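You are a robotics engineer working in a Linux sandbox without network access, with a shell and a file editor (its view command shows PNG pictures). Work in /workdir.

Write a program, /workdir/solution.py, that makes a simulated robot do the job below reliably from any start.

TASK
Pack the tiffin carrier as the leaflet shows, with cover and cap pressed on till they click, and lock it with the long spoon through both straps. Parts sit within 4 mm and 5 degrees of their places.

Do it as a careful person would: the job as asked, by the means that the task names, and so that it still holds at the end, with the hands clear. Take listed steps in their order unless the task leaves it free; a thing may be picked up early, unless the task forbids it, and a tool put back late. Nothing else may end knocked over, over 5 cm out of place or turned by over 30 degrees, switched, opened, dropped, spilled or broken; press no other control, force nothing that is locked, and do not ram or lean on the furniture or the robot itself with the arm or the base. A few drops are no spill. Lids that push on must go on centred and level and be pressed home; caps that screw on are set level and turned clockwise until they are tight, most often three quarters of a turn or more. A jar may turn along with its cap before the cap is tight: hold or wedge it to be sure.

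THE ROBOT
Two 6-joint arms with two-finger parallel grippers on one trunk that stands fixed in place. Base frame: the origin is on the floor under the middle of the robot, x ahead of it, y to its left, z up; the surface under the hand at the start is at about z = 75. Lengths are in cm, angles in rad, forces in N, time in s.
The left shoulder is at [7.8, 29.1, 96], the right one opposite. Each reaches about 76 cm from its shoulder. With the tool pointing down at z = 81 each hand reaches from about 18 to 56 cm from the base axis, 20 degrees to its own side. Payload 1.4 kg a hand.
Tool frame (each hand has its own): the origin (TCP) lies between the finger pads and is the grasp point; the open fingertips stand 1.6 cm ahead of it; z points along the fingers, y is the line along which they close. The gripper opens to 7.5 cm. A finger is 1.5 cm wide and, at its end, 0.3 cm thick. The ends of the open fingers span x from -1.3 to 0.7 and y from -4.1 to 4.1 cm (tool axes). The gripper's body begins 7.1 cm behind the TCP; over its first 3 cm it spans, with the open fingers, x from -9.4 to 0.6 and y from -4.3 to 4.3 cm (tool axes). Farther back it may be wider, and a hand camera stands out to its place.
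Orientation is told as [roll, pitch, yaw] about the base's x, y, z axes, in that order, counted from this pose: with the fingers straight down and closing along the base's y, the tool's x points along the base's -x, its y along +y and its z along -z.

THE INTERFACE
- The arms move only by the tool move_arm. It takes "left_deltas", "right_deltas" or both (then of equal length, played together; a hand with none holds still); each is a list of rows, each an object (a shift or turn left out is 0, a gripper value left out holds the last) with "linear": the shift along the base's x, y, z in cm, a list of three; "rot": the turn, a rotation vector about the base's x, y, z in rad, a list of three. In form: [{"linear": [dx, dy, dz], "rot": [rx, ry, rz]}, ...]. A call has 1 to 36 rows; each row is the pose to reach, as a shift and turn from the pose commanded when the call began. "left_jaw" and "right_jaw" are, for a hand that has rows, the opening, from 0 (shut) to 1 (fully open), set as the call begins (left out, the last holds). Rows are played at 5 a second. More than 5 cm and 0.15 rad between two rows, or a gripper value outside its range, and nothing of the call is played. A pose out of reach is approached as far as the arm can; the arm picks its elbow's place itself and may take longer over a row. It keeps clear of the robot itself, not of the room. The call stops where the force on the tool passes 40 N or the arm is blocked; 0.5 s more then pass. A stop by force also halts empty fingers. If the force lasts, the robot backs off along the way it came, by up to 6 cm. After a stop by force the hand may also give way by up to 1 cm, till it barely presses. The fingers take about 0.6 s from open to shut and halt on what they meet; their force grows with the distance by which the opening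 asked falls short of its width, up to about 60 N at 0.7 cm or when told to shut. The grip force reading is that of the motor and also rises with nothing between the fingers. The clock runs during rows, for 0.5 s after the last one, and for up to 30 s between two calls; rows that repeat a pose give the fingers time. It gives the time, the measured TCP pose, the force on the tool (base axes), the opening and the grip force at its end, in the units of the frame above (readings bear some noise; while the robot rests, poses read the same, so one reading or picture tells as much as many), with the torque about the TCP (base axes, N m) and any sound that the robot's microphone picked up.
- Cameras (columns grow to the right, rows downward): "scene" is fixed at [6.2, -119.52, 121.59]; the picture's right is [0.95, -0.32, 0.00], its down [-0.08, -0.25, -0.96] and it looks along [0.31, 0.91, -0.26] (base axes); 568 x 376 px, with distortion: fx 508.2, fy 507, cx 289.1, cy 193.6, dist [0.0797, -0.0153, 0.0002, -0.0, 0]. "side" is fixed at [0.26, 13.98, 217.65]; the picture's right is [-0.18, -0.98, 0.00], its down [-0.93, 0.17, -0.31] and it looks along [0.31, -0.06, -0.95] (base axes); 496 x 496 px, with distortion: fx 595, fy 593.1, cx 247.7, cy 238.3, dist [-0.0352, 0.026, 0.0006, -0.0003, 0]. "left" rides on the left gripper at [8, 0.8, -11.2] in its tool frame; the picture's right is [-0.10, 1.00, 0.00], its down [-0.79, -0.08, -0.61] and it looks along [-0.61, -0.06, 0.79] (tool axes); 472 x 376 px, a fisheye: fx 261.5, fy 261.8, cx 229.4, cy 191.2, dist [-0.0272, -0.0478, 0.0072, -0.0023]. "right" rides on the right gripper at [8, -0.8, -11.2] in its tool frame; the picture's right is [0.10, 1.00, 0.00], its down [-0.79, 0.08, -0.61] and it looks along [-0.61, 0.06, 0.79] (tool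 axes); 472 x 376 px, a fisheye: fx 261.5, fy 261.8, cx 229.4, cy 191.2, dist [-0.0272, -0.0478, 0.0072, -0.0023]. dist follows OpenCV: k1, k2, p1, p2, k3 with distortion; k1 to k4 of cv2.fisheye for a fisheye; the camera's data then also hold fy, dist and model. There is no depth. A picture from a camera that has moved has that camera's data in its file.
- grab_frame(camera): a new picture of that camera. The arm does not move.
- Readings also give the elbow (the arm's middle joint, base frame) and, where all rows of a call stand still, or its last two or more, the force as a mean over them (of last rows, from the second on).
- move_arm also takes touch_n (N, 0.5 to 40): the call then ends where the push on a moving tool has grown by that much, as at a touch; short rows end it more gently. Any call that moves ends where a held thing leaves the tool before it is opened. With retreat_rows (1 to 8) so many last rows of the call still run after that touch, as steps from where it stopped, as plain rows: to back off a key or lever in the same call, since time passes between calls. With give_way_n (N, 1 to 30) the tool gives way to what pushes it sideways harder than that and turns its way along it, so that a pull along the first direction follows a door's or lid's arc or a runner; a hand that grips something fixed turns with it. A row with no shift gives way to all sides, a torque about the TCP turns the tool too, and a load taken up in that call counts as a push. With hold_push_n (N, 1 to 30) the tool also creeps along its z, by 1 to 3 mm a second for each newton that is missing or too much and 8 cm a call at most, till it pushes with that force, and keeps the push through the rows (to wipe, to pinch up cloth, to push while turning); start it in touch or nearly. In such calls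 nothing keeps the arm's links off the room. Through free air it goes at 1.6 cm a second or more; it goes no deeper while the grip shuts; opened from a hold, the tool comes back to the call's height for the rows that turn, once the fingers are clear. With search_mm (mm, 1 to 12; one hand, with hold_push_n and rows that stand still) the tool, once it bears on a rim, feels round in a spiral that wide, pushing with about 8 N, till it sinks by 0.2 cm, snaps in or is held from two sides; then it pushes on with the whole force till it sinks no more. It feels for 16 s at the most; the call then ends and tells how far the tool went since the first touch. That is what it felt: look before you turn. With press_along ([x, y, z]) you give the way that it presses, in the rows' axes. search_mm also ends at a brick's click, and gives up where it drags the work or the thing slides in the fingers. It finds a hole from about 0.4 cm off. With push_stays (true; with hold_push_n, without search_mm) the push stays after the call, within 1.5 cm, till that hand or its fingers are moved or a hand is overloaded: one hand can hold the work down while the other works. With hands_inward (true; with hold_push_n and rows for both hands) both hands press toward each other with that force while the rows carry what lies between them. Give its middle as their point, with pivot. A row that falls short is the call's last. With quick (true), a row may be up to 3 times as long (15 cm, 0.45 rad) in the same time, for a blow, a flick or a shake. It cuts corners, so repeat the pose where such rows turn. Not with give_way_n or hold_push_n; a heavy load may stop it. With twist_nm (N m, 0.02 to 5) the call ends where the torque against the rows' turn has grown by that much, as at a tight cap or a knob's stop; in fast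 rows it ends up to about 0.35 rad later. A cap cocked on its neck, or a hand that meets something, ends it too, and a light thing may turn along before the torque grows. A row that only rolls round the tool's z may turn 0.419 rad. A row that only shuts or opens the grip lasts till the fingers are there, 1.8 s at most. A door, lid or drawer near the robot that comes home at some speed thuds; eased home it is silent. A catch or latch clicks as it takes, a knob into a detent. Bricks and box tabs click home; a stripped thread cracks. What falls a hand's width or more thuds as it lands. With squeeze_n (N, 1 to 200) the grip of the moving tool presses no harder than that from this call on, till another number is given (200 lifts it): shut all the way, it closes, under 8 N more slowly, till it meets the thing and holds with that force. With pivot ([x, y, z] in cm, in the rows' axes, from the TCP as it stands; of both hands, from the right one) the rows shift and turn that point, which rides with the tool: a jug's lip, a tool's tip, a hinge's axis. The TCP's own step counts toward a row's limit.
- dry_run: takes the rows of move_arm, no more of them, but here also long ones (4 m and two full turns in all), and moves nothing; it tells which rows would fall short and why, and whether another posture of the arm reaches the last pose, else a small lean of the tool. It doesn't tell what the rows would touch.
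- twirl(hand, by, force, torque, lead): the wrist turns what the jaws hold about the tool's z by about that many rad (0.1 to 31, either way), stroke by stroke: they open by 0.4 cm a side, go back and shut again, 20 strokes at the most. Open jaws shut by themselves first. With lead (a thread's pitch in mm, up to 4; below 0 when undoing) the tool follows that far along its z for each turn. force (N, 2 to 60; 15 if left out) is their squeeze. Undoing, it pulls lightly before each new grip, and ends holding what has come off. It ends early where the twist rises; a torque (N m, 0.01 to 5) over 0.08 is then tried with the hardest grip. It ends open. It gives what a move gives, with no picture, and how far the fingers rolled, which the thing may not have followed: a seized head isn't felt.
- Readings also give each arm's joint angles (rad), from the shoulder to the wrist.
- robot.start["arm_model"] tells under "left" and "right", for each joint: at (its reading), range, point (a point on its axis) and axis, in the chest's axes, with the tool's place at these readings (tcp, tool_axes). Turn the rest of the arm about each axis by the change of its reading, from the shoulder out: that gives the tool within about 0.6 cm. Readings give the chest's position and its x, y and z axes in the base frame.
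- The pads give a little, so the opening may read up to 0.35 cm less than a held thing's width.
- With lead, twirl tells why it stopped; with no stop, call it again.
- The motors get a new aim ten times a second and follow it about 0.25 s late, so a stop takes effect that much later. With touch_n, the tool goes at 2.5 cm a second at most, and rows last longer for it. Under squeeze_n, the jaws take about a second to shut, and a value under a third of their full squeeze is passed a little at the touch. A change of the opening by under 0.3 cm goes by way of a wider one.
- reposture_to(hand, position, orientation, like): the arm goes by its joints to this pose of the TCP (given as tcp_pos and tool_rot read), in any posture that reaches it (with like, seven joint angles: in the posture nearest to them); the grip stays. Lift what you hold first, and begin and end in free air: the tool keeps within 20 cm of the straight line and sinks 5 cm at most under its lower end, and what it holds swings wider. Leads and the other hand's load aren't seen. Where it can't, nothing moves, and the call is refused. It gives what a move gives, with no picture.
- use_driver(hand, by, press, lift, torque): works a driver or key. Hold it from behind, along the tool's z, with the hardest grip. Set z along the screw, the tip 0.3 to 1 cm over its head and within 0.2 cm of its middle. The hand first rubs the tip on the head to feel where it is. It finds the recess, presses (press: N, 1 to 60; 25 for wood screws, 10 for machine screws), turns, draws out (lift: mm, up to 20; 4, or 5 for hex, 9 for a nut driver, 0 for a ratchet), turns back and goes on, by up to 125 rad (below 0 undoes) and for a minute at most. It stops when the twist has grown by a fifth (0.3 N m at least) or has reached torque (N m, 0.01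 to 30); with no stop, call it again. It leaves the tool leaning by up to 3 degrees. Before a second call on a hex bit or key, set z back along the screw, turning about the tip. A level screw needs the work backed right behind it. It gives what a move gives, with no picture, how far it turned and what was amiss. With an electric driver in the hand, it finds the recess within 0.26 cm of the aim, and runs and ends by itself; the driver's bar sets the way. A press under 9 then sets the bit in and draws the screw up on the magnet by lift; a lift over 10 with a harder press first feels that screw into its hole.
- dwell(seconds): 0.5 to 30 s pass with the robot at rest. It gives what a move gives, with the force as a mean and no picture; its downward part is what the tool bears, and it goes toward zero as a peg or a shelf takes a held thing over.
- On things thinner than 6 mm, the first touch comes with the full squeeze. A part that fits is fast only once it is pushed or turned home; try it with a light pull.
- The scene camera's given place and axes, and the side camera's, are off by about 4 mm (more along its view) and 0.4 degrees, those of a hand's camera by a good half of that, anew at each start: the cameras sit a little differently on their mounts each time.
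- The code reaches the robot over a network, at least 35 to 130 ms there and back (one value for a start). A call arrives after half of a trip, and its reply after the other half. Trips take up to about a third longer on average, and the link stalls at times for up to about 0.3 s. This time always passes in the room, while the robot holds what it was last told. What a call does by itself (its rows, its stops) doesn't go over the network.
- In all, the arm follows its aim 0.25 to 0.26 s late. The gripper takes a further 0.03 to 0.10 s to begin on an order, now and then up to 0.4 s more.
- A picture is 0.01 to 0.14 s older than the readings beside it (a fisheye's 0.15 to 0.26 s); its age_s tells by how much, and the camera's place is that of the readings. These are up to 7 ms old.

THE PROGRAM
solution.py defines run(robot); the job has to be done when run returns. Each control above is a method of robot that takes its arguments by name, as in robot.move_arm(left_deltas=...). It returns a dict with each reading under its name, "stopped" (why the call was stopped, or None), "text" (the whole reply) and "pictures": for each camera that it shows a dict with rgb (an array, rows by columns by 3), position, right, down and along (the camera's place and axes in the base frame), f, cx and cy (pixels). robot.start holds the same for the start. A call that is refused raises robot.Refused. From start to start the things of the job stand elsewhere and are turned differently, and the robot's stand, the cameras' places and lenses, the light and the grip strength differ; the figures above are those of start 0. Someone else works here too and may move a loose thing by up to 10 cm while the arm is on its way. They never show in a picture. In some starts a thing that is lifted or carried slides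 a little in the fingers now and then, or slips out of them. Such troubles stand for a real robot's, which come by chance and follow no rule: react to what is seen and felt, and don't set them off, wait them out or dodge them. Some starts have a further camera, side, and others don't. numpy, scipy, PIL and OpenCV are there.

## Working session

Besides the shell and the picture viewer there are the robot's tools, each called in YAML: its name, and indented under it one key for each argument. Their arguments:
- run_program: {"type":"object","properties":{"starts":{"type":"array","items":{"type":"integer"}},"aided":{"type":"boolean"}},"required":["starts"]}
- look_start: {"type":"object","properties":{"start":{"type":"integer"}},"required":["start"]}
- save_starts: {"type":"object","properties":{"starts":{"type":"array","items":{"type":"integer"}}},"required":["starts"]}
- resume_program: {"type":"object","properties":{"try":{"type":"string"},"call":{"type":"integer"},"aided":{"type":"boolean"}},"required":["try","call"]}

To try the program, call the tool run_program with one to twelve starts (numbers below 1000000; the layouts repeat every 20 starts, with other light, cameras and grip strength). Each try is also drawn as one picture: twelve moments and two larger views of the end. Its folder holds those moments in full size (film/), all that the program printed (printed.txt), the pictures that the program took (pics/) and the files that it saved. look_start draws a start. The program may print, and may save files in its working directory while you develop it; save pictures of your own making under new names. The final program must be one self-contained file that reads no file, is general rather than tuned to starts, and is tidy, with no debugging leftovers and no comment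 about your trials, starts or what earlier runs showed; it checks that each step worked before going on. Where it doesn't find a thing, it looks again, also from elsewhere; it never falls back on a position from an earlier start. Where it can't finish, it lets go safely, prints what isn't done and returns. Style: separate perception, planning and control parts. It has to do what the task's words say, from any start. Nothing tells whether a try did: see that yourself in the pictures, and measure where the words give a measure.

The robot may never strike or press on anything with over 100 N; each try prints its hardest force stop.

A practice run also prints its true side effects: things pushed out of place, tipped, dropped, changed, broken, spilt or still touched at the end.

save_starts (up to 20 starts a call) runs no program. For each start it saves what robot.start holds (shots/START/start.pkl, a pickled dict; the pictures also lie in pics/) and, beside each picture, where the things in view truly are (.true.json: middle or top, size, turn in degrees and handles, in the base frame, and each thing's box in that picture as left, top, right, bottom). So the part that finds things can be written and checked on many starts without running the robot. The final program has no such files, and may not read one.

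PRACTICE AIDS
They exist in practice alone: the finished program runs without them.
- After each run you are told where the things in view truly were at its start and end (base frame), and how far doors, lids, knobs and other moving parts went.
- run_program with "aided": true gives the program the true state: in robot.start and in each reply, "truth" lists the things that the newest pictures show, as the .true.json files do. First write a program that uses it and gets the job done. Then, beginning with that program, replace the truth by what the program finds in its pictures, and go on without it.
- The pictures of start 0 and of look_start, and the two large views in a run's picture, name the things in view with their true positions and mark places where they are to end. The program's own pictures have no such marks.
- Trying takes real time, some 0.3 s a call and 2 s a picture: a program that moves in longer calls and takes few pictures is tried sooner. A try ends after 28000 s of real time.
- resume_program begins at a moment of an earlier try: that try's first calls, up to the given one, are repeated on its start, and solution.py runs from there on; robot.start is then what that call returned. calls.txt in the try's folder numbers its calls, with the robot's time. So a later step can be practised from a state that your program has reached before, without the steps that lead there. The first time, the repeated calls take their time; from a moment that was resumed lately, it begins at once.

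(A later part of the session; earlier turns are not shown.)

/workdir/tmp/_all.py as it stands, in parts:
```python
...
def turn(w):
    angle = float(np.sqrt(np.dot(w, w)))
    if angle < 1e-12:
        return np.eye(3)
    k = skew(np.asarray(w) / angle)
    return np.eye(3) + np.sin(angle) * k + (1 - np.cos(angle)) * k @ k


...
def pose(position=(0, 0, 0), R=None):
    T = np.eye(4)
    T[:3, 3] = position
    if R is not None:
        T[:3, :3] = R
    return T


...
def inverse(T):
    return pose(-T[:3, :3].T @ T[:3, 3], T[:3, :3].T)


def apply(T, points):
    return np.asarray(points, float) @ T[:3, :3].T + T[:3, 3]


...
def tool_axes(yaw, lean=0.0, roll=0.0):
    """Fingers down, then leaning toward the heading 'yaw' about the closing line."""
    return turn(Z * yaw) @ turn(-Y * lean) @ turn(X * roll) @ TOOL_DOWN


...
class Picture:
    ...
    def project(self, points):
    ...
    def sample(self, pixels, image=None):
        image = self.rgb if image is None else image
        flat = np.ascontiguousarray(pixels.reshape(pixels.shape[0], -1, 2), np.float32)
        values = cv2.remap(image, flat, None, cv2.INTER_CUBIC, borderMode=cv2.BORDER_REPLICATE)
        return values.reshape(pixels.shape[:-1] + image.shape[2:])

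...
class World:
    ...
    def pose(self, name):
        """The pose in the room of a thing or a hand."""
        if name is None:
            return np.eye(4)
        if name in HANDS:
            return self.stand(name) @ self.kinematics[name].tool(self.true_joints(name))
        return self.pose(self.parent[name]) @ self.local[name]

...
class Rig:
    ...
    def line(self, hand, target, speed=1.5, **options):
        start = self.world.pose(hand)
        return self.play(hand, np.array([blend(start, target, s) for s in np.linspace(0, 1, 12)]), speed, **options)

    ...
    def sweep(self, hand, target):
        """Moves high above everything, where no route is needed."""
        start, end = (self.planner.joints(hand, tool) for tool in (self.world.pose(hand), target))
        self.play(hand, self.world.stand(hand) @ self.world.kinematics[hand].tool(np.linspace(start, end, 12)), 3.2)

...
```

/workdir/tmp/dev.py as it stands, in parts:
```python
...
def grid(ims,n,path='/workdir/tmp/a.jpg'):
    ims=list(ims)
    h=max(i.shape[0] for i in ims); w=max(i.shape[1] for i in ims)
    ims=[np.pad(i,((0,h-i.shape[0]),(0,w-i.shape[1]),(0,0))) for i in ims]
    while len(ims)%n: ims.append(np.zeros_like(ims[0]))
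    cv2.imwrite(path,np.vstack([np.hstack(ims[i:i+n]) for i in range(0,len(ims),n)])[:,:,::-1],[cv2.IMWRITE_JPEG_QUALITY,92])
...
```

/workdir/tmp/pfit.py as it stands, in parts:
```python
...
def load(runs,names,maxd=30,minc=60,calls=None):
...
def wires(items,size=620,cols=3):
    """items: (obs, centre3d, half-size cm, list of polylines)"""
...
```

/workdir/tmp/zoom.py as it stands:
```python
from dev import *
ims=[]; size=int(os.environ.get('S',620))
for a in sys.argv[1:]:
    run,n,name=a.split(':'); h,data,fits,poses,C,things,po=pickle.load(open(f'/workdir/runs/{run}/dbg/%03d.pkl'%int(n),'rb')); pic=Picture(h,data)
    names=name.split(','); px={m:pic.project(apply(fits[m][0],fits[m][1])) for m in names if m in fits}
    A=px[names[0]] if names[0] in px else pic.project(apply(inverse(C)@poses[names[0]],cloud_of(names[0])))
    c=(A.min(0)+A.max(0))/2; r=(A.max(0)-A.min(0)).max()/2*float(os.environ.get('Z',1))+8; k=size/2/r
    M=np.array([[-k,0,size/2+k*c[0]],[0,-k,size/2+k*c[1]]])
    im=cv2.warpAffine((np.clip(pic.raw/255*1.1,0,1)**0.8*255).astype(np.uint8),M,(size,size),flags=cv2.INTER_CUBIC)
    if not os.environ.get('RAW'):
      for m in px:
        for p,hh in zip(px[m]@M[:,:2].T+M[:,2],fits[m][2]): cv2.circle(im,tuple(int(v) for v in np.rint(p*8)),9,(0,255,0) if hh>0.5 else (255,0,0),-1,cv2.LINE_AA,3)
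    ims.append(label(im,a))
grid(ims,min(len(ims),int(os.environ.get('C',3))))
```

```bash
cd /workdir && cat runs/023_start23/calls.log | cut -c1-200 | sed 's/ board[12] [0-9./]*//g; s/ \(dal\|rice\|bread\) [0-9./]*//g' | tail -n +150
```

```text
== pick spoon right 0.5 final
285 move r 25 {'right_jaw': 0.6666666666666666} [48.12, -13.54, 94.49] [-1.4, 0.0, 0.5] 5.02  
286 move r 25 {'right_jaw': 0.6666666666666666} [47.48, -28.9, 84.06] [-0.3, -0.5, 0.1] 5.02  
287 look r  spoon 0.87/99/13 frame 0.82/82/1
288 move r 9  [47.15, -28.2, 79.97] [-0.5, 0.3, -0.3] 5.02  
289 look r  spoon 0.91/99/4 frame 0.84/64/2
290 move r 7  [47.26, -28.3, 79.06] [-0.3, -0.7, -0.1] 5.02  
291 move r 7  [47.16, -28.18, 78.35] [-0.4, 0.5, 0.3] 5.02  
292 move r 4 {'right_jaw': 0.0} [47.24, -28.13, 78.28] [-0.7, -0.2, 2.0] 2.9  
293 move r 9  [47.29, -28.11, 80.78] [0.7, 0.0, -1.6] 2.9  
294 look r  spoon 0.90/87/0 frame 0.76/25/0
   held [ 0.03 -0.02 -0.1  -0.01  0.    0.  ]
[ck 294]
295 move r 20  [46.45, -26.1, 96.9] [2.3, 0.0, 0.1] 2.9  
296 move r 20  [42.61, -20.14, 89.65] [-0.5, 0.0, -0.5] 2.9  
297 move l 30  [34.0, 3.17, 100.7] [0.2, 0.1, 1.1] 5.05  
298 look l  spoon 0.83/113/1 frame 0.85/128/1 lid 0.84/141/2
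299 look r  spoon 0.89/88/1 lid 0.81/31/4
       spoon [15.   -0.32 -0.15 -0.53  0.48 -1.16] sd [0.06 0.07 0.05 1.5  0.5  0.54] ('tip', array([15.  , -0.21, -0.1 ]))
300 move r 8  [42.98, -19.07, 89.78] [-1.3, -0.1, -0.7] 2.9  
301 look l  spoon 0.90/109/1 frame 0.85/126/1 lid 0.85/141/1
302 look r  spoon 0.84/89/1 frame 0.91/23/1 lid 0.76/30/4
       spoon [13.99  0.06 -0.02  0.26 -0.2  -0.54] sd [0.05 0.05 0.04 1.14 0.38 0.41] ('tip', array([13.99,  0.11, -0.04]))
303 move r 6  [43.16, -18.8, 89.76] [-0.8, -1.2, -0.6] 2.9  
304 move r 6  [42.95, -18.72, 89.72] [0.1, -0.1, -0.5] 2.9  
305 look l  spoon 0.91/104/1 frame 0.83/129/0 lid 0.86/141/1
306 look r  spoon 0.87/89/1 frame 0.88/22/1 lid 0.78/29/2
       spoon [13.62 -0.06 -0.05 -0.45 -0.12 -0.01] sd [0.05 0.04 0.04 0.96 0.33 0.35] ('tip', array([13.62, -0.06, -0.06]))
307 move r 6  [43.15, -18.87, 89.74] [-0.1, -0.7, -0.4] 2.9  
308 move r 6  [42.9, -18.75, 89.71] [-1.3, -0.3, -0.4] 2.9  
309 move r 6  [43.14, -18.71, 89.76] [-0.4, 0.6, -0.3] 2.9  
310 move r 6  [42.96, -18.77, 89.67] [0.6, -0.8, 0.6] 2.9  
311 move r 6  [43.12, -18.77, 89.71] [-0.1, 0.6, 0.3] 2.9  
312 move r 6  [43.07, -18.71, 89.63] [-0.6, -0.2, 0.3] 2.9  
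313 move r 6  [42.99, -18.66, 89.68] [0.2, -1.2, 0.0] 2.9  
314 look l  spoon 0.89/104/1 frame 0.85/129/2 lid 0.81/142/1
315 look r  spoon 0.87/88/1 frame 0.89/22/0 lid 0.78/29/2
       spoon [13.57 -0.01 -0.09  0.45  0.52  0.55] sd [0.04 0.04 0.03 0.84 0.3  0.32] ('tip', array([13.57, -0.06, -0.04]))
316 move r 6  [43.04, -18.69, 89.67] [0.3, -0.1, 0.4] 2.9  
317 move r 6  [43.09, -18.74, 89.68] [0.1, -0.1, -1.1] 2.9  
318 move r 6  [42.86, -18.74, 89.64] [-0.6, -0.8, -1.0] 2.9  
319 move r 6  [43.18, -18.71, 89.69] [-0.4, 0.5, -0.1] 2.9  
320 move r 6  [43.0, -18.67, 89.67] [-0.9, -0.2, -0.9] 2.9  
321 move r 6  [43.11, -18.61, 89.71] [0.1, 0.3, -1.3] 2.9  
322 move r 6  [42.84, -18.84, 89.64] [-1.2, -0.4, -0.9] 2.9  
323 move r 6  [43.11, -18.73, 89.69] [0.4, -0.4, -0.7] 2.9  
324 look l  spoon 0.91/103/1 frame 0.86/130/1 lid 0.85/140/1
325 look r  spoon 0.82/89/1 frame 0.92/23/2 lid 0.77/30/1
       spoon [13.62  0.1  -0.05  0.32  0.86 -0.  ] sd [0.04 0.03 0.03 0.77 0.27 0.29] ('tip', array([13.62,  0.1 ,  0.02]))
326 move r 11  [43.03, -17.35, 89.77] [-2.5, 0.0, -0.3] 2.9  
327 look l  spoon 0.89/100/1 frame 0.88/116/1 lid 0.83/138/2
328 look r  spoon 0.81/81/1 frame 0.87/21/1 lid 0.78/29/1
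       spoon [12.28  0.15 -0.12  0.02 -0.71 -0.22] sd [0.05 0.05 0.04 1.05 0.47 0.49] ('tip', array([12.28,  0.17, -0.19]))
329 move r 13  [42.84, -14.03, 89.7] [-0.9, -0.7, 0.2] 2.9  
330 look l  spoon 0.90/100/0 frame 0.87/112/0 lid 0.83/136/1
331 look r  spoon 0.85/63/2 frame 0.86/79/2 lid 0.75/27/2
       spoon [ 9.02  0.07 -0.16  0.34 -0.36  0.2 ] sd [0.05 0.04 0.04 1.09 0.51 0.5 ] ('tip', array([ 9.02,  0.06, -0.19]))
332 move r 13  [42.72, -10.64, 89.85] [-0.4, -1.6, -0.3] 2.9  
333 look l  spoon 0.87/96/9 frame 0.88/113/0 lid 0.84/135/1
334 look r  spoon 0.85/60/5 frame 0.81/96/6 lid 0.73/62/7
       spoon [ 5.74  0.08  0.03 -0.98  0.83 -0.46] sd [0.04 0.04 0.04 1.11 0.44 0.48] ('tip', array([5.74, 0.12, 0.1 ]))
335 move r 13  [42.62, -7.33, 89.89] [-2.0, -0.3, 0.3] 2.9  
336 look l  spoon 0.81/95/5 frame 0.87/114/0 lid 0.82/130/1
337 look r  spoon 0.85/62/5 frame 0.87/119/3 lid 0.71/50/9
       spoon [ 2.48  0.08 -0.06 -1.14 -0.54 -0.37] sd [0.04 0.03 0.04 1.16 0.43 0.44] ('tip', array([ 2.48,  0.11, -0.11]))
338 move r 6  [42.64, -7.13, 89.96] [-2.2, -0.5, -0.7] 2.9  
339 move r 6  [42.64, -7.15, 89.95] [0.4, -0.8, -0.4] 2.9  
340 move r 6  [42.67, -7.15, 89.92] [-1.0, -0.7, -0.8] 2.9  
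341 move r 6  [42.7, -7.11, 89.89] [-1.3, -0.2, 0.2] 2.9  
342 move r 6  [42.52, -7.38, 89.9] [-1.3, 0.3, -0.4] 2.9  
343 look l  spoon 0.84/94/3 frame 0.89/111/0 lid 0.84/132/1
344 look r  spoon 0.87/62/4 frame 0.87/120/2 lid 0.71/49/6
       spoon [ 2.53  0.   -0.06 -2.55 -0.4  -0.61] sd [0.04 0.03 0.03 0.97 0.34 0.34] ('tip', array([ 2.53,  0.06, -0.09]))
345 move r 6  [42.63, -7.13, 89.89] [-0.5, -0.2, -0.8] 2.9  
346 move r 6  [42.65, -7.14, 89.9] [-0.4, -0.6, 0.1] 2.9  
347 move r 6  [42.59, -7.25, 89.88] [-1.3, -1.7, -0.6] 2.9  
348 move r 6  [42.69, -7.23, 89.9] [1.0, -0.1, -0.5] 2.9  
349 move r 6  [42.74, -7.2, 89.89] [0.2, 0.8, -0.3] 2.9  
350 look l  spoon 0.84/96/4 frame 0.82/114/1 lid 0.80/130/2
351 look r  spoon 0.91/62/4 frame 0.86/121/3 lid 0.73/47/5
       spoon [ 2.38  0.09 -0.09 -1.53 -0.4   1.12] sd [0.03 0.03 0.03 0.86 0.29 0.29] ('tip', array([ 2.38, -0.01, -0.13]))
352 move r 6  [42.64, -7.18, 89.88] [-1.3, -0.4, -0.3] 2.9  
353 move r 6  [42.6, -7.11, 89.83] [-0.2, -0.4, -0.4] 2.9  
354 look l  spoon 0.86/97/4 frame 0.89/112/0 lid 0.80/130/1
355 look r  spoon 0.83/62/4 frame 0.88/118/2 lid 0.74/46/2
       spoon [ 2.25 -0.02 -0.04 -2.74  0.36  0.59] sd [0.03 0.02 0.03 0.78 0.26 0.26] ('tip', array([ 2.25, -0.08, -0.01]))
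356 move r 12  [42.47, -5.92, 90.04] [1.1, 0.0, 0.9] 2.9  
357 look l  spoon 0.88/89/4 frame 0.88/98/0 lid 0.81/124/1
358 look r  spoon 0.79/57/3 frame 0.83/114/2 lid 0.82/37/3
       spoon [ 1.08 -0.02  0.01 -0.58 -0.54 -0.64] sd [0.04 0.03 0.04 1.05 0.49 0.42] ('tip', array([ 1.08,  0.04, -0.04]))
359 move r 5  [42.39, -5.42, 89.93] [-1.2, -0.1, -0.8] 2.9  
360 look l  spoon 0.88/96/4 frame 0.89/108/0 lid 0.81/123/1
361 look r  spoon 0.80/55/3 frame 0.83/110/2 lid 0.82/31/1
       spoon [ 0.56 -0.12 -0.05 -0.88 -0.49  0.15] sd [0.04 0.03 0.04 1.15 0.51 0.44] ('tip', array([ 0.56, -0.13, -0.1 ]))
362 move r 7  [42.47, -4.75, 90.01] [0.1, -0.4, -0.8] 2.9  
363 look l  spoon 0.88/91/3 frame 0.85/97/1 lid 0.82/123/1
364 look r  spoon 0.87/53/2 frame 0.82/108/2 lid 0.77/36/1
       spoon [-0.1   0.03 -0.01 -1.16 -0.65 -0.69] sd [0.04 0.03 0.04 1.18 0.51 0.45] ('tip', array([-0.09,  0.1 , -0.06]))
365 move r 4 {'right_jaw': 0.52} [42.48, -4.75, 90.01] [-0.5, -0.6, 0.4] 3.89  
366 look l  spoon 0.79/95/1 frame 0.90/103/1 lid 0.80/123/1
367 look r  spoon 0.87/64/1 frame 0.83/110/2 lid 0.79/50/1
368 move r 17  [42.47, -4.83, 96.05] [1.1, -0.3, 0.7] 3.89  
369 look l  spoon 0.85/114/1 frame 0.87/104/1 lid 0.78/123/0
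370 look r  spoon 0.90/58/1 frame 0.90/131/1 lid 0.86/78/2
== seated spoon [-1.43 -0.09 13.69] 0.021 [ 0.1  -1.4   1.95]
[ck 370]
371 move l 31  [23.94, 46.69, 103.24] [0.1, -0.7, -0.8] 5.05  
372 move r 24  [23.45, -46.18, 103.49] [0.8, 0.6, 0.7] 3.89  
```

View /workdir/runs/023_start23/film.png

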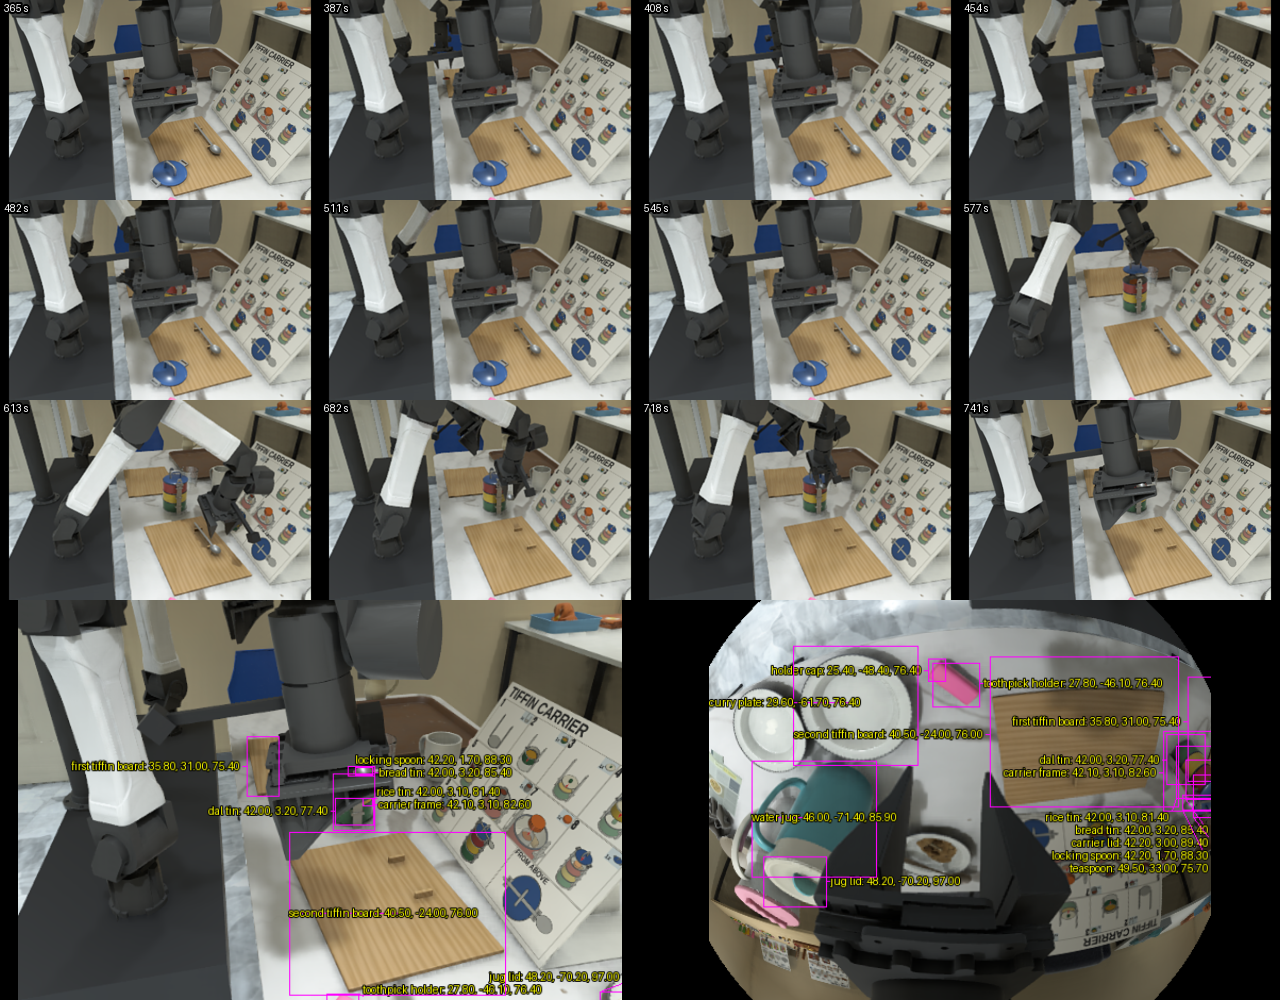

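```bash
cd /workdir && cat > solution.py <<'E'
import sys; sys.path.insert(0,'/workdir/tmp')
from dev import *
def run(robot):
    rig=Rig(robot); out=[]
    rig.sweep('right',pose((40,-30,100),tool_axes(0,0.5)))
    for p,lean in (((53,-31,92),0.55),((56,-32,87),0.6),((55,-22,88),0.6)):
        rig.line('right',pose(p,tool_axes(0,lean)))
        out.append(rig.robot.grab_frame(camera='right')['pictures']['right'])
    rig.line('right',pose((40,-30,100),tool_axes(0,0.5)))
    pickle.dump(out,open('leaf.pkl','wb'))
E
```

```text
(no output)
```

run_program:
  starts: [3]

```text
start 3: the program ran to its end; ended at 22 s after 8 calls; force stops 0; side effects: none; picture: runs/024_start3/film.png
truly, at the start (base frame, cm): carrier frame middle [42.2, 3.1, 82.6], turned -89.0 degrees; dal tin middle [40.1, 19.0, 77.8], turned 94.0 degrees; rice tin middle [31.3, -12.8, 77.8], turned -74.0 degrees; bread tin middle [30.1, 39.0, 77.8], turned -90.0 degrees; pickle pot middle [24.7, 28.9, 77.1], turned -159.0 degrees; carrier lid middle [31.3, -33.6, 77.8], turned 30.0 degrees; locking spoon middle [46.2, -21.3, 76.9], turned -84.0 degrees; dal cover middle [40.9, 33.3, 76.5], turned 178.0 degrees; pot cap middle [29.3, 3.8, 75.5], turned 52.0 degrees; first tiffin board middle [35.8, 31.0, 75.4], turned -90.0 degrees; tumbler middle [53.0, 19.5, 79.6], turned -90.0 degrees; second tiffin board middle [40.5, -24.0, 76.0], turned -84.0 degrees; teaspoon middle [49.5, 33.0, 75.7], turned -84.0 degrees; mug middle [66.5, 17.5, 79.7], turned 110.0 degrees; toothpick holder middle [27.8, -46.1, 76.4], turned -46.0 degrees
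truly, at the end (base frame, cm): carrier frame middle [42.2, 3.1, 82.6], turned -89.0 degrees; dal tin middle [40.1, 19.0, 77.8], turned 94.0 degrees; rice tin middle [31.3, -12.8, 77.8], turned -74.0 degrees; bread tin middle [30.1, 39.0, 77.8], turned -90.0 degrees; pickle pot middle [24.7, 28.9, 77.1], turned -159.0 degrees; carrier lid middle [31.3, -33.6, 77.8], turned 30.0 degrees; locking spoon middle [46.2, -21.3, 76.9], turned -84.0 degrees; dal cover middle [40.9, 33.3, 76.5], turned 178.0 degrees; pot cap middle [29.3, 3.8, 75.5], turned 52.0 degrees; second tiffin board middle [40.5, -24.0, 76.0], turned -84.0 degrees; first tiffin board middle [35.8, 31.0, 75.4], turned -90.0 degrees; toothpick holder middle [27.8, -46.1, 76.4], turned -46.0 degrees; tumbler middle [53.0, 19.5, 79.6], turned -90.0 degrees; leaflet middle [66.0, -21.5, 88.3], turned -90.0 degrees; holder cap middle [25.4, -48.4, 76.4], turned -49.0 degrees; teaspoon middle [49.5, 33.0, 75.7], turned -84.0 degrees
```

```bash
cd /workdir/tmp && cat > l1.py <<'E'
from dev import *
out=pickle.load(open('/workdir/runs/024_start3/leaf.pkl','rb'))
grid([cv2.resize(np.asarray(d['rgb'])[::-1,::-1],None,fx=1.2,fy=1.2,interpolation=cv2.INTER_CUBIC) for d in out],3)
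E
python l1.py
```

```text
(no output)
```

View /workdir/tmp/a.jpg

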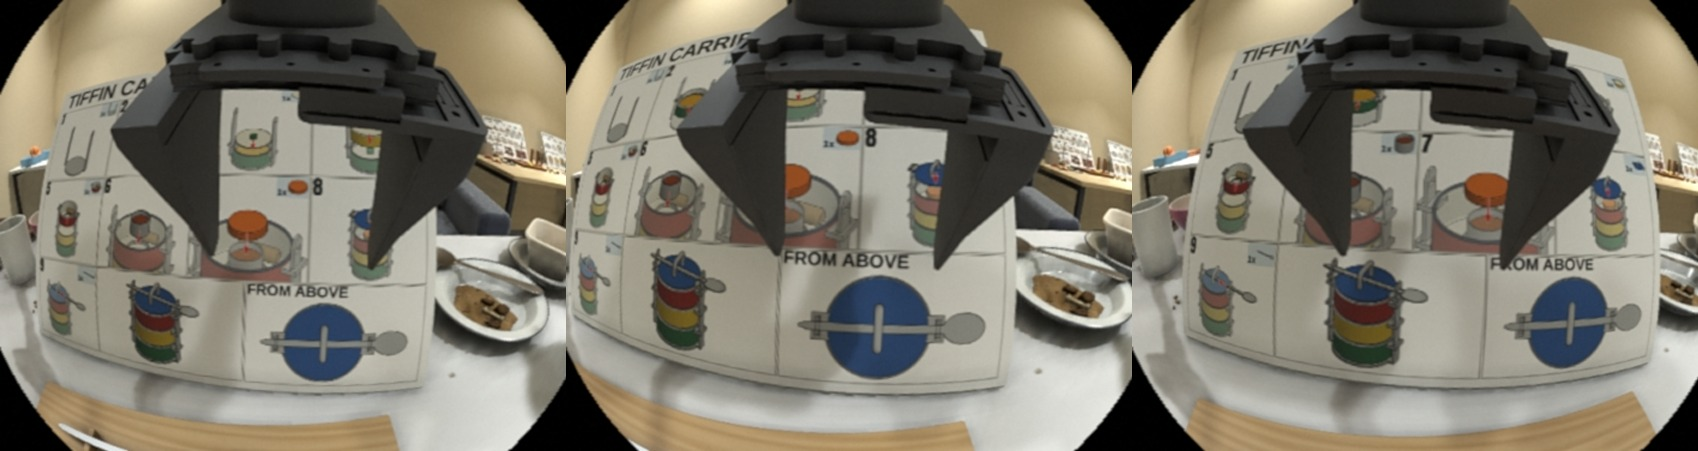

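```bash
cd /workdir/tmp && cat > l2.py <<'E'
from dev import *
from scipy.optimize import least_squares
out=pickle.load(open('/workdir/runs/024_start3/leaf.pkl','rb')); ims=[]
for d in out[:2]:
    pic=Picture('right',d); C=pic.given
    def rect(a,b,c,cx,cy,half,n):
        R=turn(np.array([0,0,b]))@turn(np.array([0,-a,0]))@turn(np.array([0,0,c]))
        u,v=np.meshgrid(np.linspace(-half,half,n),np.linspace(-half*.6,half*.6,int(n*.6)))
        P=np.array([61.5,-29.5,80.5])+(-(u+cx)[...,None]*Y-(v+cy)[...,None]*X)@R.T
        return pic.sample(pic.project(apply(inverse(C),P.reshape(-1,3))).reshape(u.shape+(2,)),pic.raw)
    ims.append(np.clip(rect(1.0,0,0,0,0,11,800)*1.2,0,255).astype(np.uint8))
grid(ims,2)
E
python l2.py
```

```text
(no output)
```

View /workdir/tmp/a.jpg

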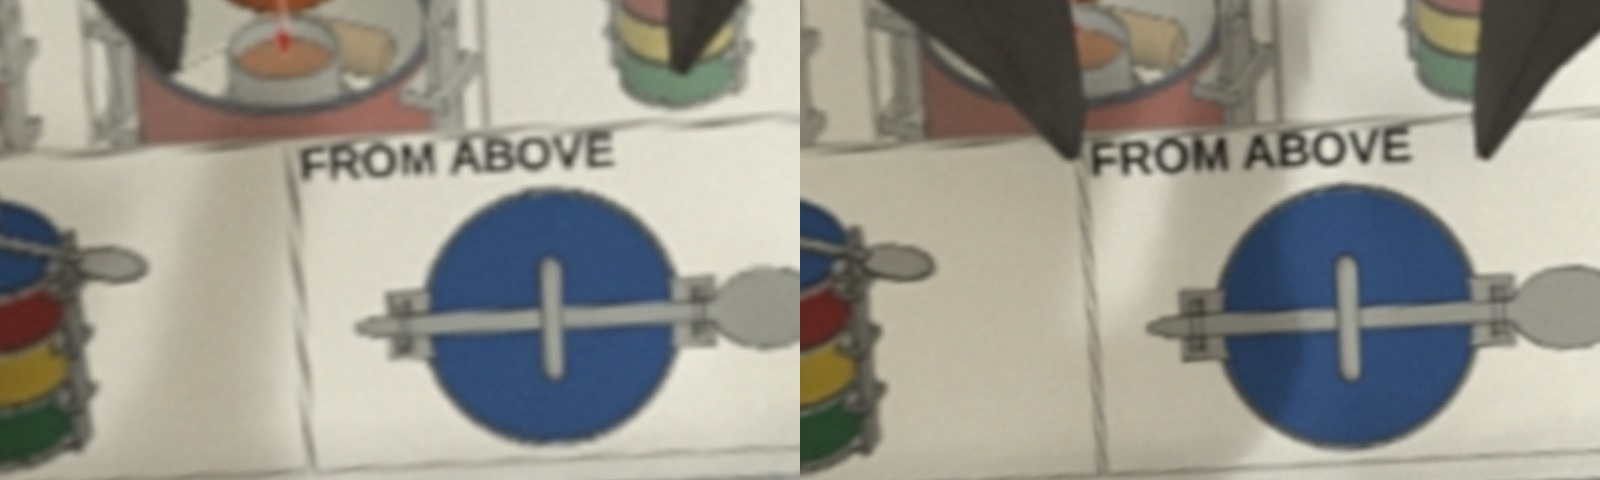

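```bash
cd /workdir/tmp && sed -i 's/for d in out\[:2\]/for d in out[1:2]/; s/rect(1.0,0,0,0,0,11,800)/rect(1.0,0,0.045,4.9,1.9,7.5,1500)[250:650]/; s/grid(ims,2)/grid(ims,1)/' l2.py && python l2.py
```

```text
(no output)
```

View /workdir/tmp/a.jpg

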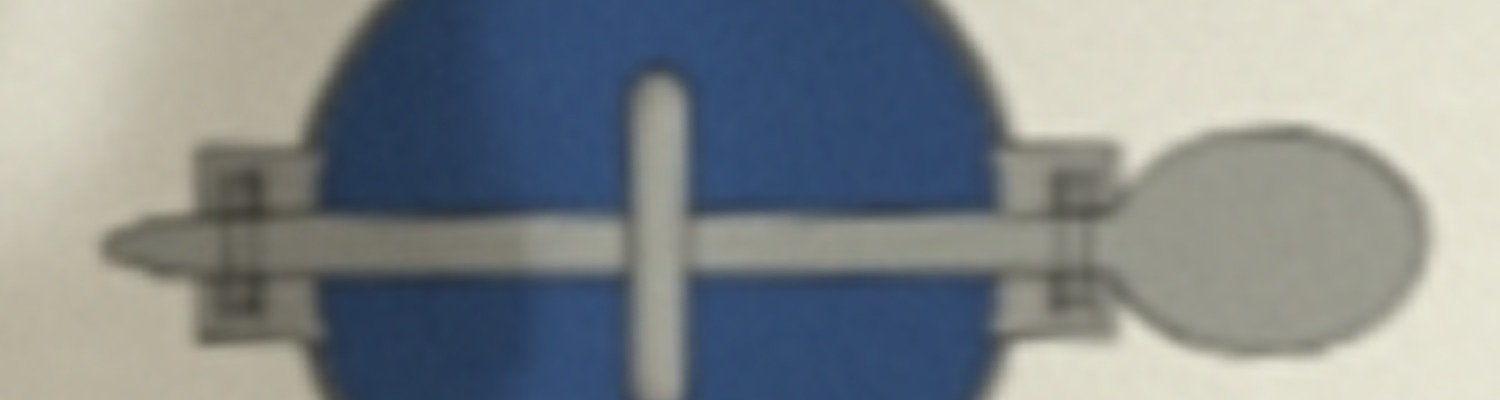

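```bash
cd /workdir/tmp && cat pfit.py p5.py; sed -n 1,168p ../src/b_shapes.py | grep -n "^def \|^class \|\"\"\"" ; export OMP_NUM_THREADS=1; S=400 C=4 Z=1.25 RAW=1 python zoom.py 023_start23:{228,230,235,254}:cap 023_start23:{179,181,187,223}:pot 023_start23:{259,261,266,284}:lid
```

```text
from dev import *
from scipy.spatial import cKDTree
class Obs: pass
def load(runs,names,maxd=30,minc=60,calls=None):
    out=[]
    for run in runs:
        for f in sorted(glob.glob(f'/workdir/runs/{run}/dbg/*.pkl')):
            if calls and int(f[-7:-4]) not in calls: continue
            h,data,fits,poses,C,things,po=pickle.load(open(f,'rb')); pic=None
            for n in names:
                if n in fits and np.linalg.norm(fits[n][0][:3,3])<maxd and len(fits[n][1])>=minc:
                    pic=pic or Picture(h,data)
                    o=Obs(); o.pic=pic; o.rel=fits[n][0]; o.name=n; o.tag=f.split('/')[3]+':'+f[-7:-4]+':'+n
                    bl=[(Shape([],hand_solids(po[g].opening)[:7 if g==h else None]),poses[g]) for g in HANDS]+[(SHAPES[m],poses[m]) for m in poses if m in SHAPES and m!=n and m not in BOARDS]
                    def hid(points,bl=bl,C=C):
                        b=np.zeros(len(points),bool)
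                        for s,p in bl:
                            sf=inverse(p)@C; b|=s.hides(apply(sf,points),sf[:3,3],margin=0.2)
                        return b
                    o.hid=hid; o.C=C; out.append(o)
    return out
def solve(make,P,obs,prior,iters=(2,1.5,1.2,1,.8,.7,.6,.6,.5,.5),spread=None,refit=True):
    P=dict(P); P0=dict(P); keys=list(prior); spread=spread_of(.15,.15,.02,.05) if spread is None else spread
    for it,width in enumerate(iters):
        S={n:make(n,P) for n in {o.name for o in obs}}
        D={n:[make(n,{**P,k:P[k]+2e-3}) for k in keys] for n in S}
        H=np.diag([1/prior[k]**2 for k in keys]); g=H@np.array([P0[k]-P[k] for k in keys]); sh=[]
        for o in obs:
            if refit and it in (0,3):
                f=fit_shape(o.pic,S[o.name],o.rel,spread,o.hid)
                if f is not None: o.rel=f.relative
            eye=inverse(o.rel)[:3,3]; e=S[o.name].edges(eye); e=e[~o.hid(apply(o.rel,e.points))]
            sc=Scan(o.pic,e,o.rel,4)
            if not sc.count: continue
            J=[]
            for d in D[o.name]:
                q=Edges.join([ol(eye) for ol in d.outlines]).points; dist,i=cKDTree(q).query(sc.edges.points)
                J.append(np.where(dist<0.02,((q[i]-sc.edges.points)*sc.jacobian[:,:3]).sum(1)/2e-3,0))
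            J=np.array(J).T; A=np.hstack([sc.jacobian,J])
            sup=sc.match(np.zeros(sc.count),width); tot=sup.sum(-1); tg=(sup*sc.place).sum(-1)/(tot+1e-12)
            w=0.5*sc.weight*tot/(tot+.12)/width**2
            I=(A.T*w)@A; b=A.T@(w*tg); Ii=np.linalg.inv(I[:6,:6]+np.linalg.inv(spread))
            H+=I[6:,6:]-I[6:,:6]@Ii@I[:6,6:]; g+=b[6:]-I[6:,:6]@Ii@b[:6]
            o.back=(Ii@b[:6],Ii@I[:6,6:]); o.fit=Fit(o.rel,None,sc,np.zeros(6),0); sh.append(o.fit.share())
        st=np.linalg.solve(H,g)*1.3
        for k,s in zip(keys,st): P[k]+=s
        for o in obs:
            if hasattr(o,'back'): o.rel=twisted(o.rel,o.back[0]*1.3-o.back[1]@st)
        if it in (0,len(iters)-1): print(it,'share %.3f'%np.mean(sh))
    sd=np.sqrt(np.diag(np.linalg.inv(H)))
    print('  '.join('%s %.3f(%.3f)'%(k,P[k],s) for k,s in zip(keys,sd)))
    return P
def zooms(obs,size=620,cols=3,Z=1):
    ims=[]
    for o in obs:
        A=o.pic.project(apply(o.fit.relative,o.fit.scan.edges.points))
        c=(A.min(0)+A.max(0))/2; r=(A.max(0)-A.min(0)).max()/2*Z+8; k=size/2/r
        M=np.array([[-k,0,size/2+k*c[0]],[0,-k,size/2+k*c[1]]])
        im=cv2.warpAffine((np.clip(o.pic.raw/255*1.1,0,1)**0.8*255).astype(np.uint8),M,(size,size),flags=cv2.INTER_CUBIC)
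        for p,hh in zip(A@M[:,:2].T+M[:,2],o.fit.hits): cv2.circle(im,tuple(int(v) for v in np.rint(p*8)),10,(0,255,0) if hh>0.5 else (255,0,0),-1,cv2.LINE_AA,3)
        ims.append(label(im,o.tag))
    grid(ims,min(cols,len(ims)))
def wires(items,size=620,cols=3):
    """items: (obs, centre3d, half-size cm, list of polylines)"""
    ims=[]
    for o,c3,half,lines in items:
        at=apply(o.rel,c3); c=o.pic.project(at); r=half*o.pic.focal[0]/np.linalg.norm(at); k=size/2/r
        M=np.array([[-k,0,size/2+k*c[0]],[0,-k,size/2+k*c[1]]])
        im=cv2.warpAffine((np.clip(o.pic.raw/255*1.1,0,1)**0.8*255).astype(np.uint8),M,(size,size),flags=cv2.INTER_CUBIC)
        ov=im.copy()
        for L in lines:
            L=np.array(L,float); L=np.vstack([np.linspace(a,b,6) for a,b in zip(L[:-1],L[1:])])
            p=o.pic.project(apply(o.rel,L))@M[:,:2].T+M[:,2]
            cv2.polylines(ov,[np.rint(p*8).astype(np.int32)],False,(255,0,255),1,cv2.LINE_AA,3)
        ims.append(label(cv2.addWeighted(im,.4,ov,.6,0),o.tag))
    grid(ims,min(cols,len(ims)))
def rect(x0,x1,y0,y1,z): return [(x0,y0,z),(x1,y0,z),(x1,y1,z),(x0,y1,z),(x0,y0,z)]
from pfit import *
def make(n,P):
    S=SHAPES['bread']
    return Shape(S.outlines+[hoop(P['r'],P['z'],P['t'],40)],S.solids)
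obs=load(['017_*'],['bread'],maxd=30,minc=50,calls=[180,182,184,186,153]); print(len(obs))
for z in (.5,.8):
  P=solve(make,dict(r=2.05,z=z,t=.1),obs,dict(r=.2,z=.3,t=.05),spread=spread_of(.05,.05,.005,.01))
wires([(o,(0,0,.5),4.5,[ring(P['r']-P['t'],P['z'],24),ring(P['r']+P['t'],.3,24)]+[[(-2.1,s*3.1,1.0),(2.1,s*3.1,1.0)] for s in(1,-1)]) for o in obs[-3:]])
10:class Wall:
11:    """Thin upright tube."""
29:class Disc:
40:class Block:
41:    """Convex solid."""
57:        """Each sharp edge with the outward normals of its two faces."""
66:class Edges:
67:    """Points on edges, each with its direction, its outward side, colour, weight and group."""
90:def spaced(a, b, step, margin=0.12):
99:def circle(radius, z, count, side=None, **style):
100:    """A round edge; with side 'near' or 'far', only the half that faces the eye or not."""
109:def wire(points, along, radius, **style):
110:    """Both outlines of a round wire."""
117:def hoop(radius, z, thickness, count, **style):
121:def flanks(radius, low, high, count, **style):
122:    """The two upright outlines of a cylinder."""
134:def ellipsoid(centre, radii, count, **style):
147:def facets(edges, step, crease=0.4, keep=None, hole=False, weight=1.0, **style):
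148:    """Edges between flat faces: outlines count fully, creases between two lit faces less."""
164:def hole_edges(points, axis):
165:    """The two mouths of a square hole that runs along an axis."""
```

View /workdir/tmp/a.jpg

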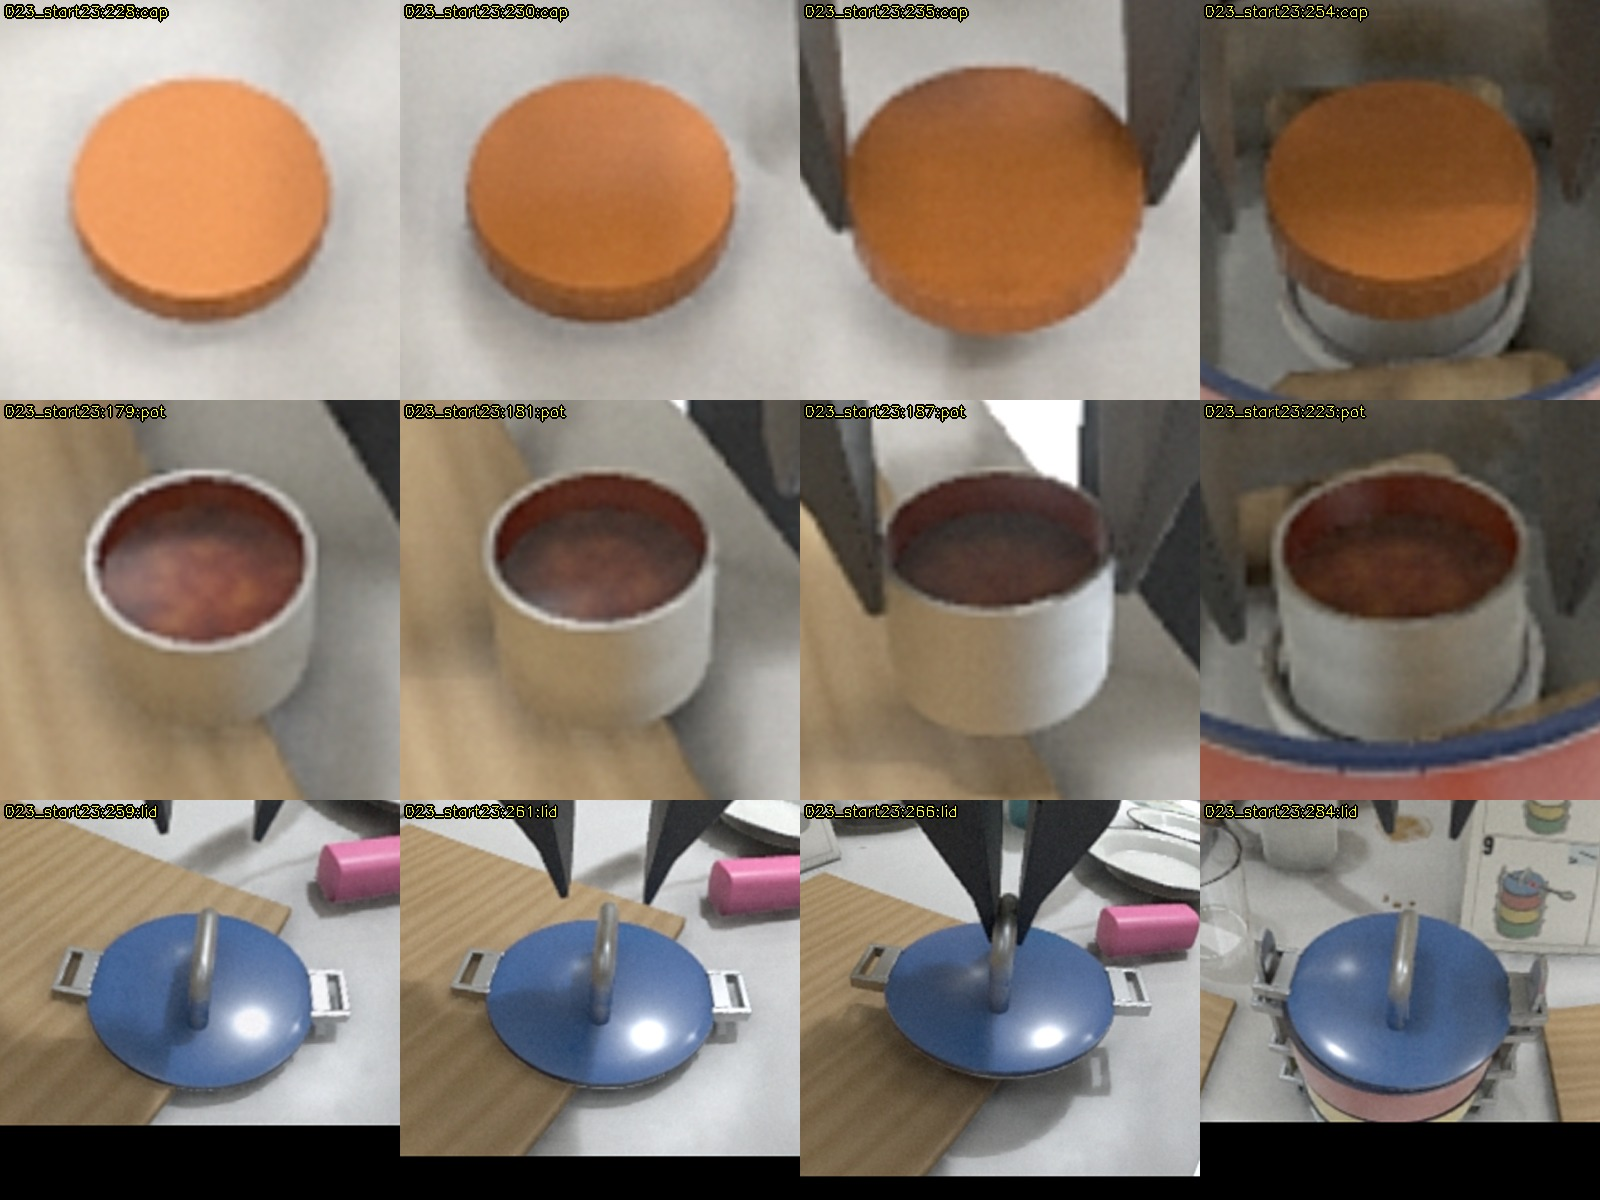

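```bash
cd /workdir/tmp && export OMP_NUM_THREADS=1; cat > p6.py <<'E'
from pfit import *
obs=load(['023_*'],['spoon'],maxd=45,minc=40,calls=[287,289,294,256,298,369])
its=[]
for o in obs:
    L=[[(x,-2,-1.32),(x,2,-1.32)] for x in (-6,-4,-2,0,2,4)] if int(o.tag.split(':')[1])<292 else []
    its.append((o,(1,0,0),9.5,L))
wires(its,size=540)
E
python p6.py
```

```text
(no output)
```

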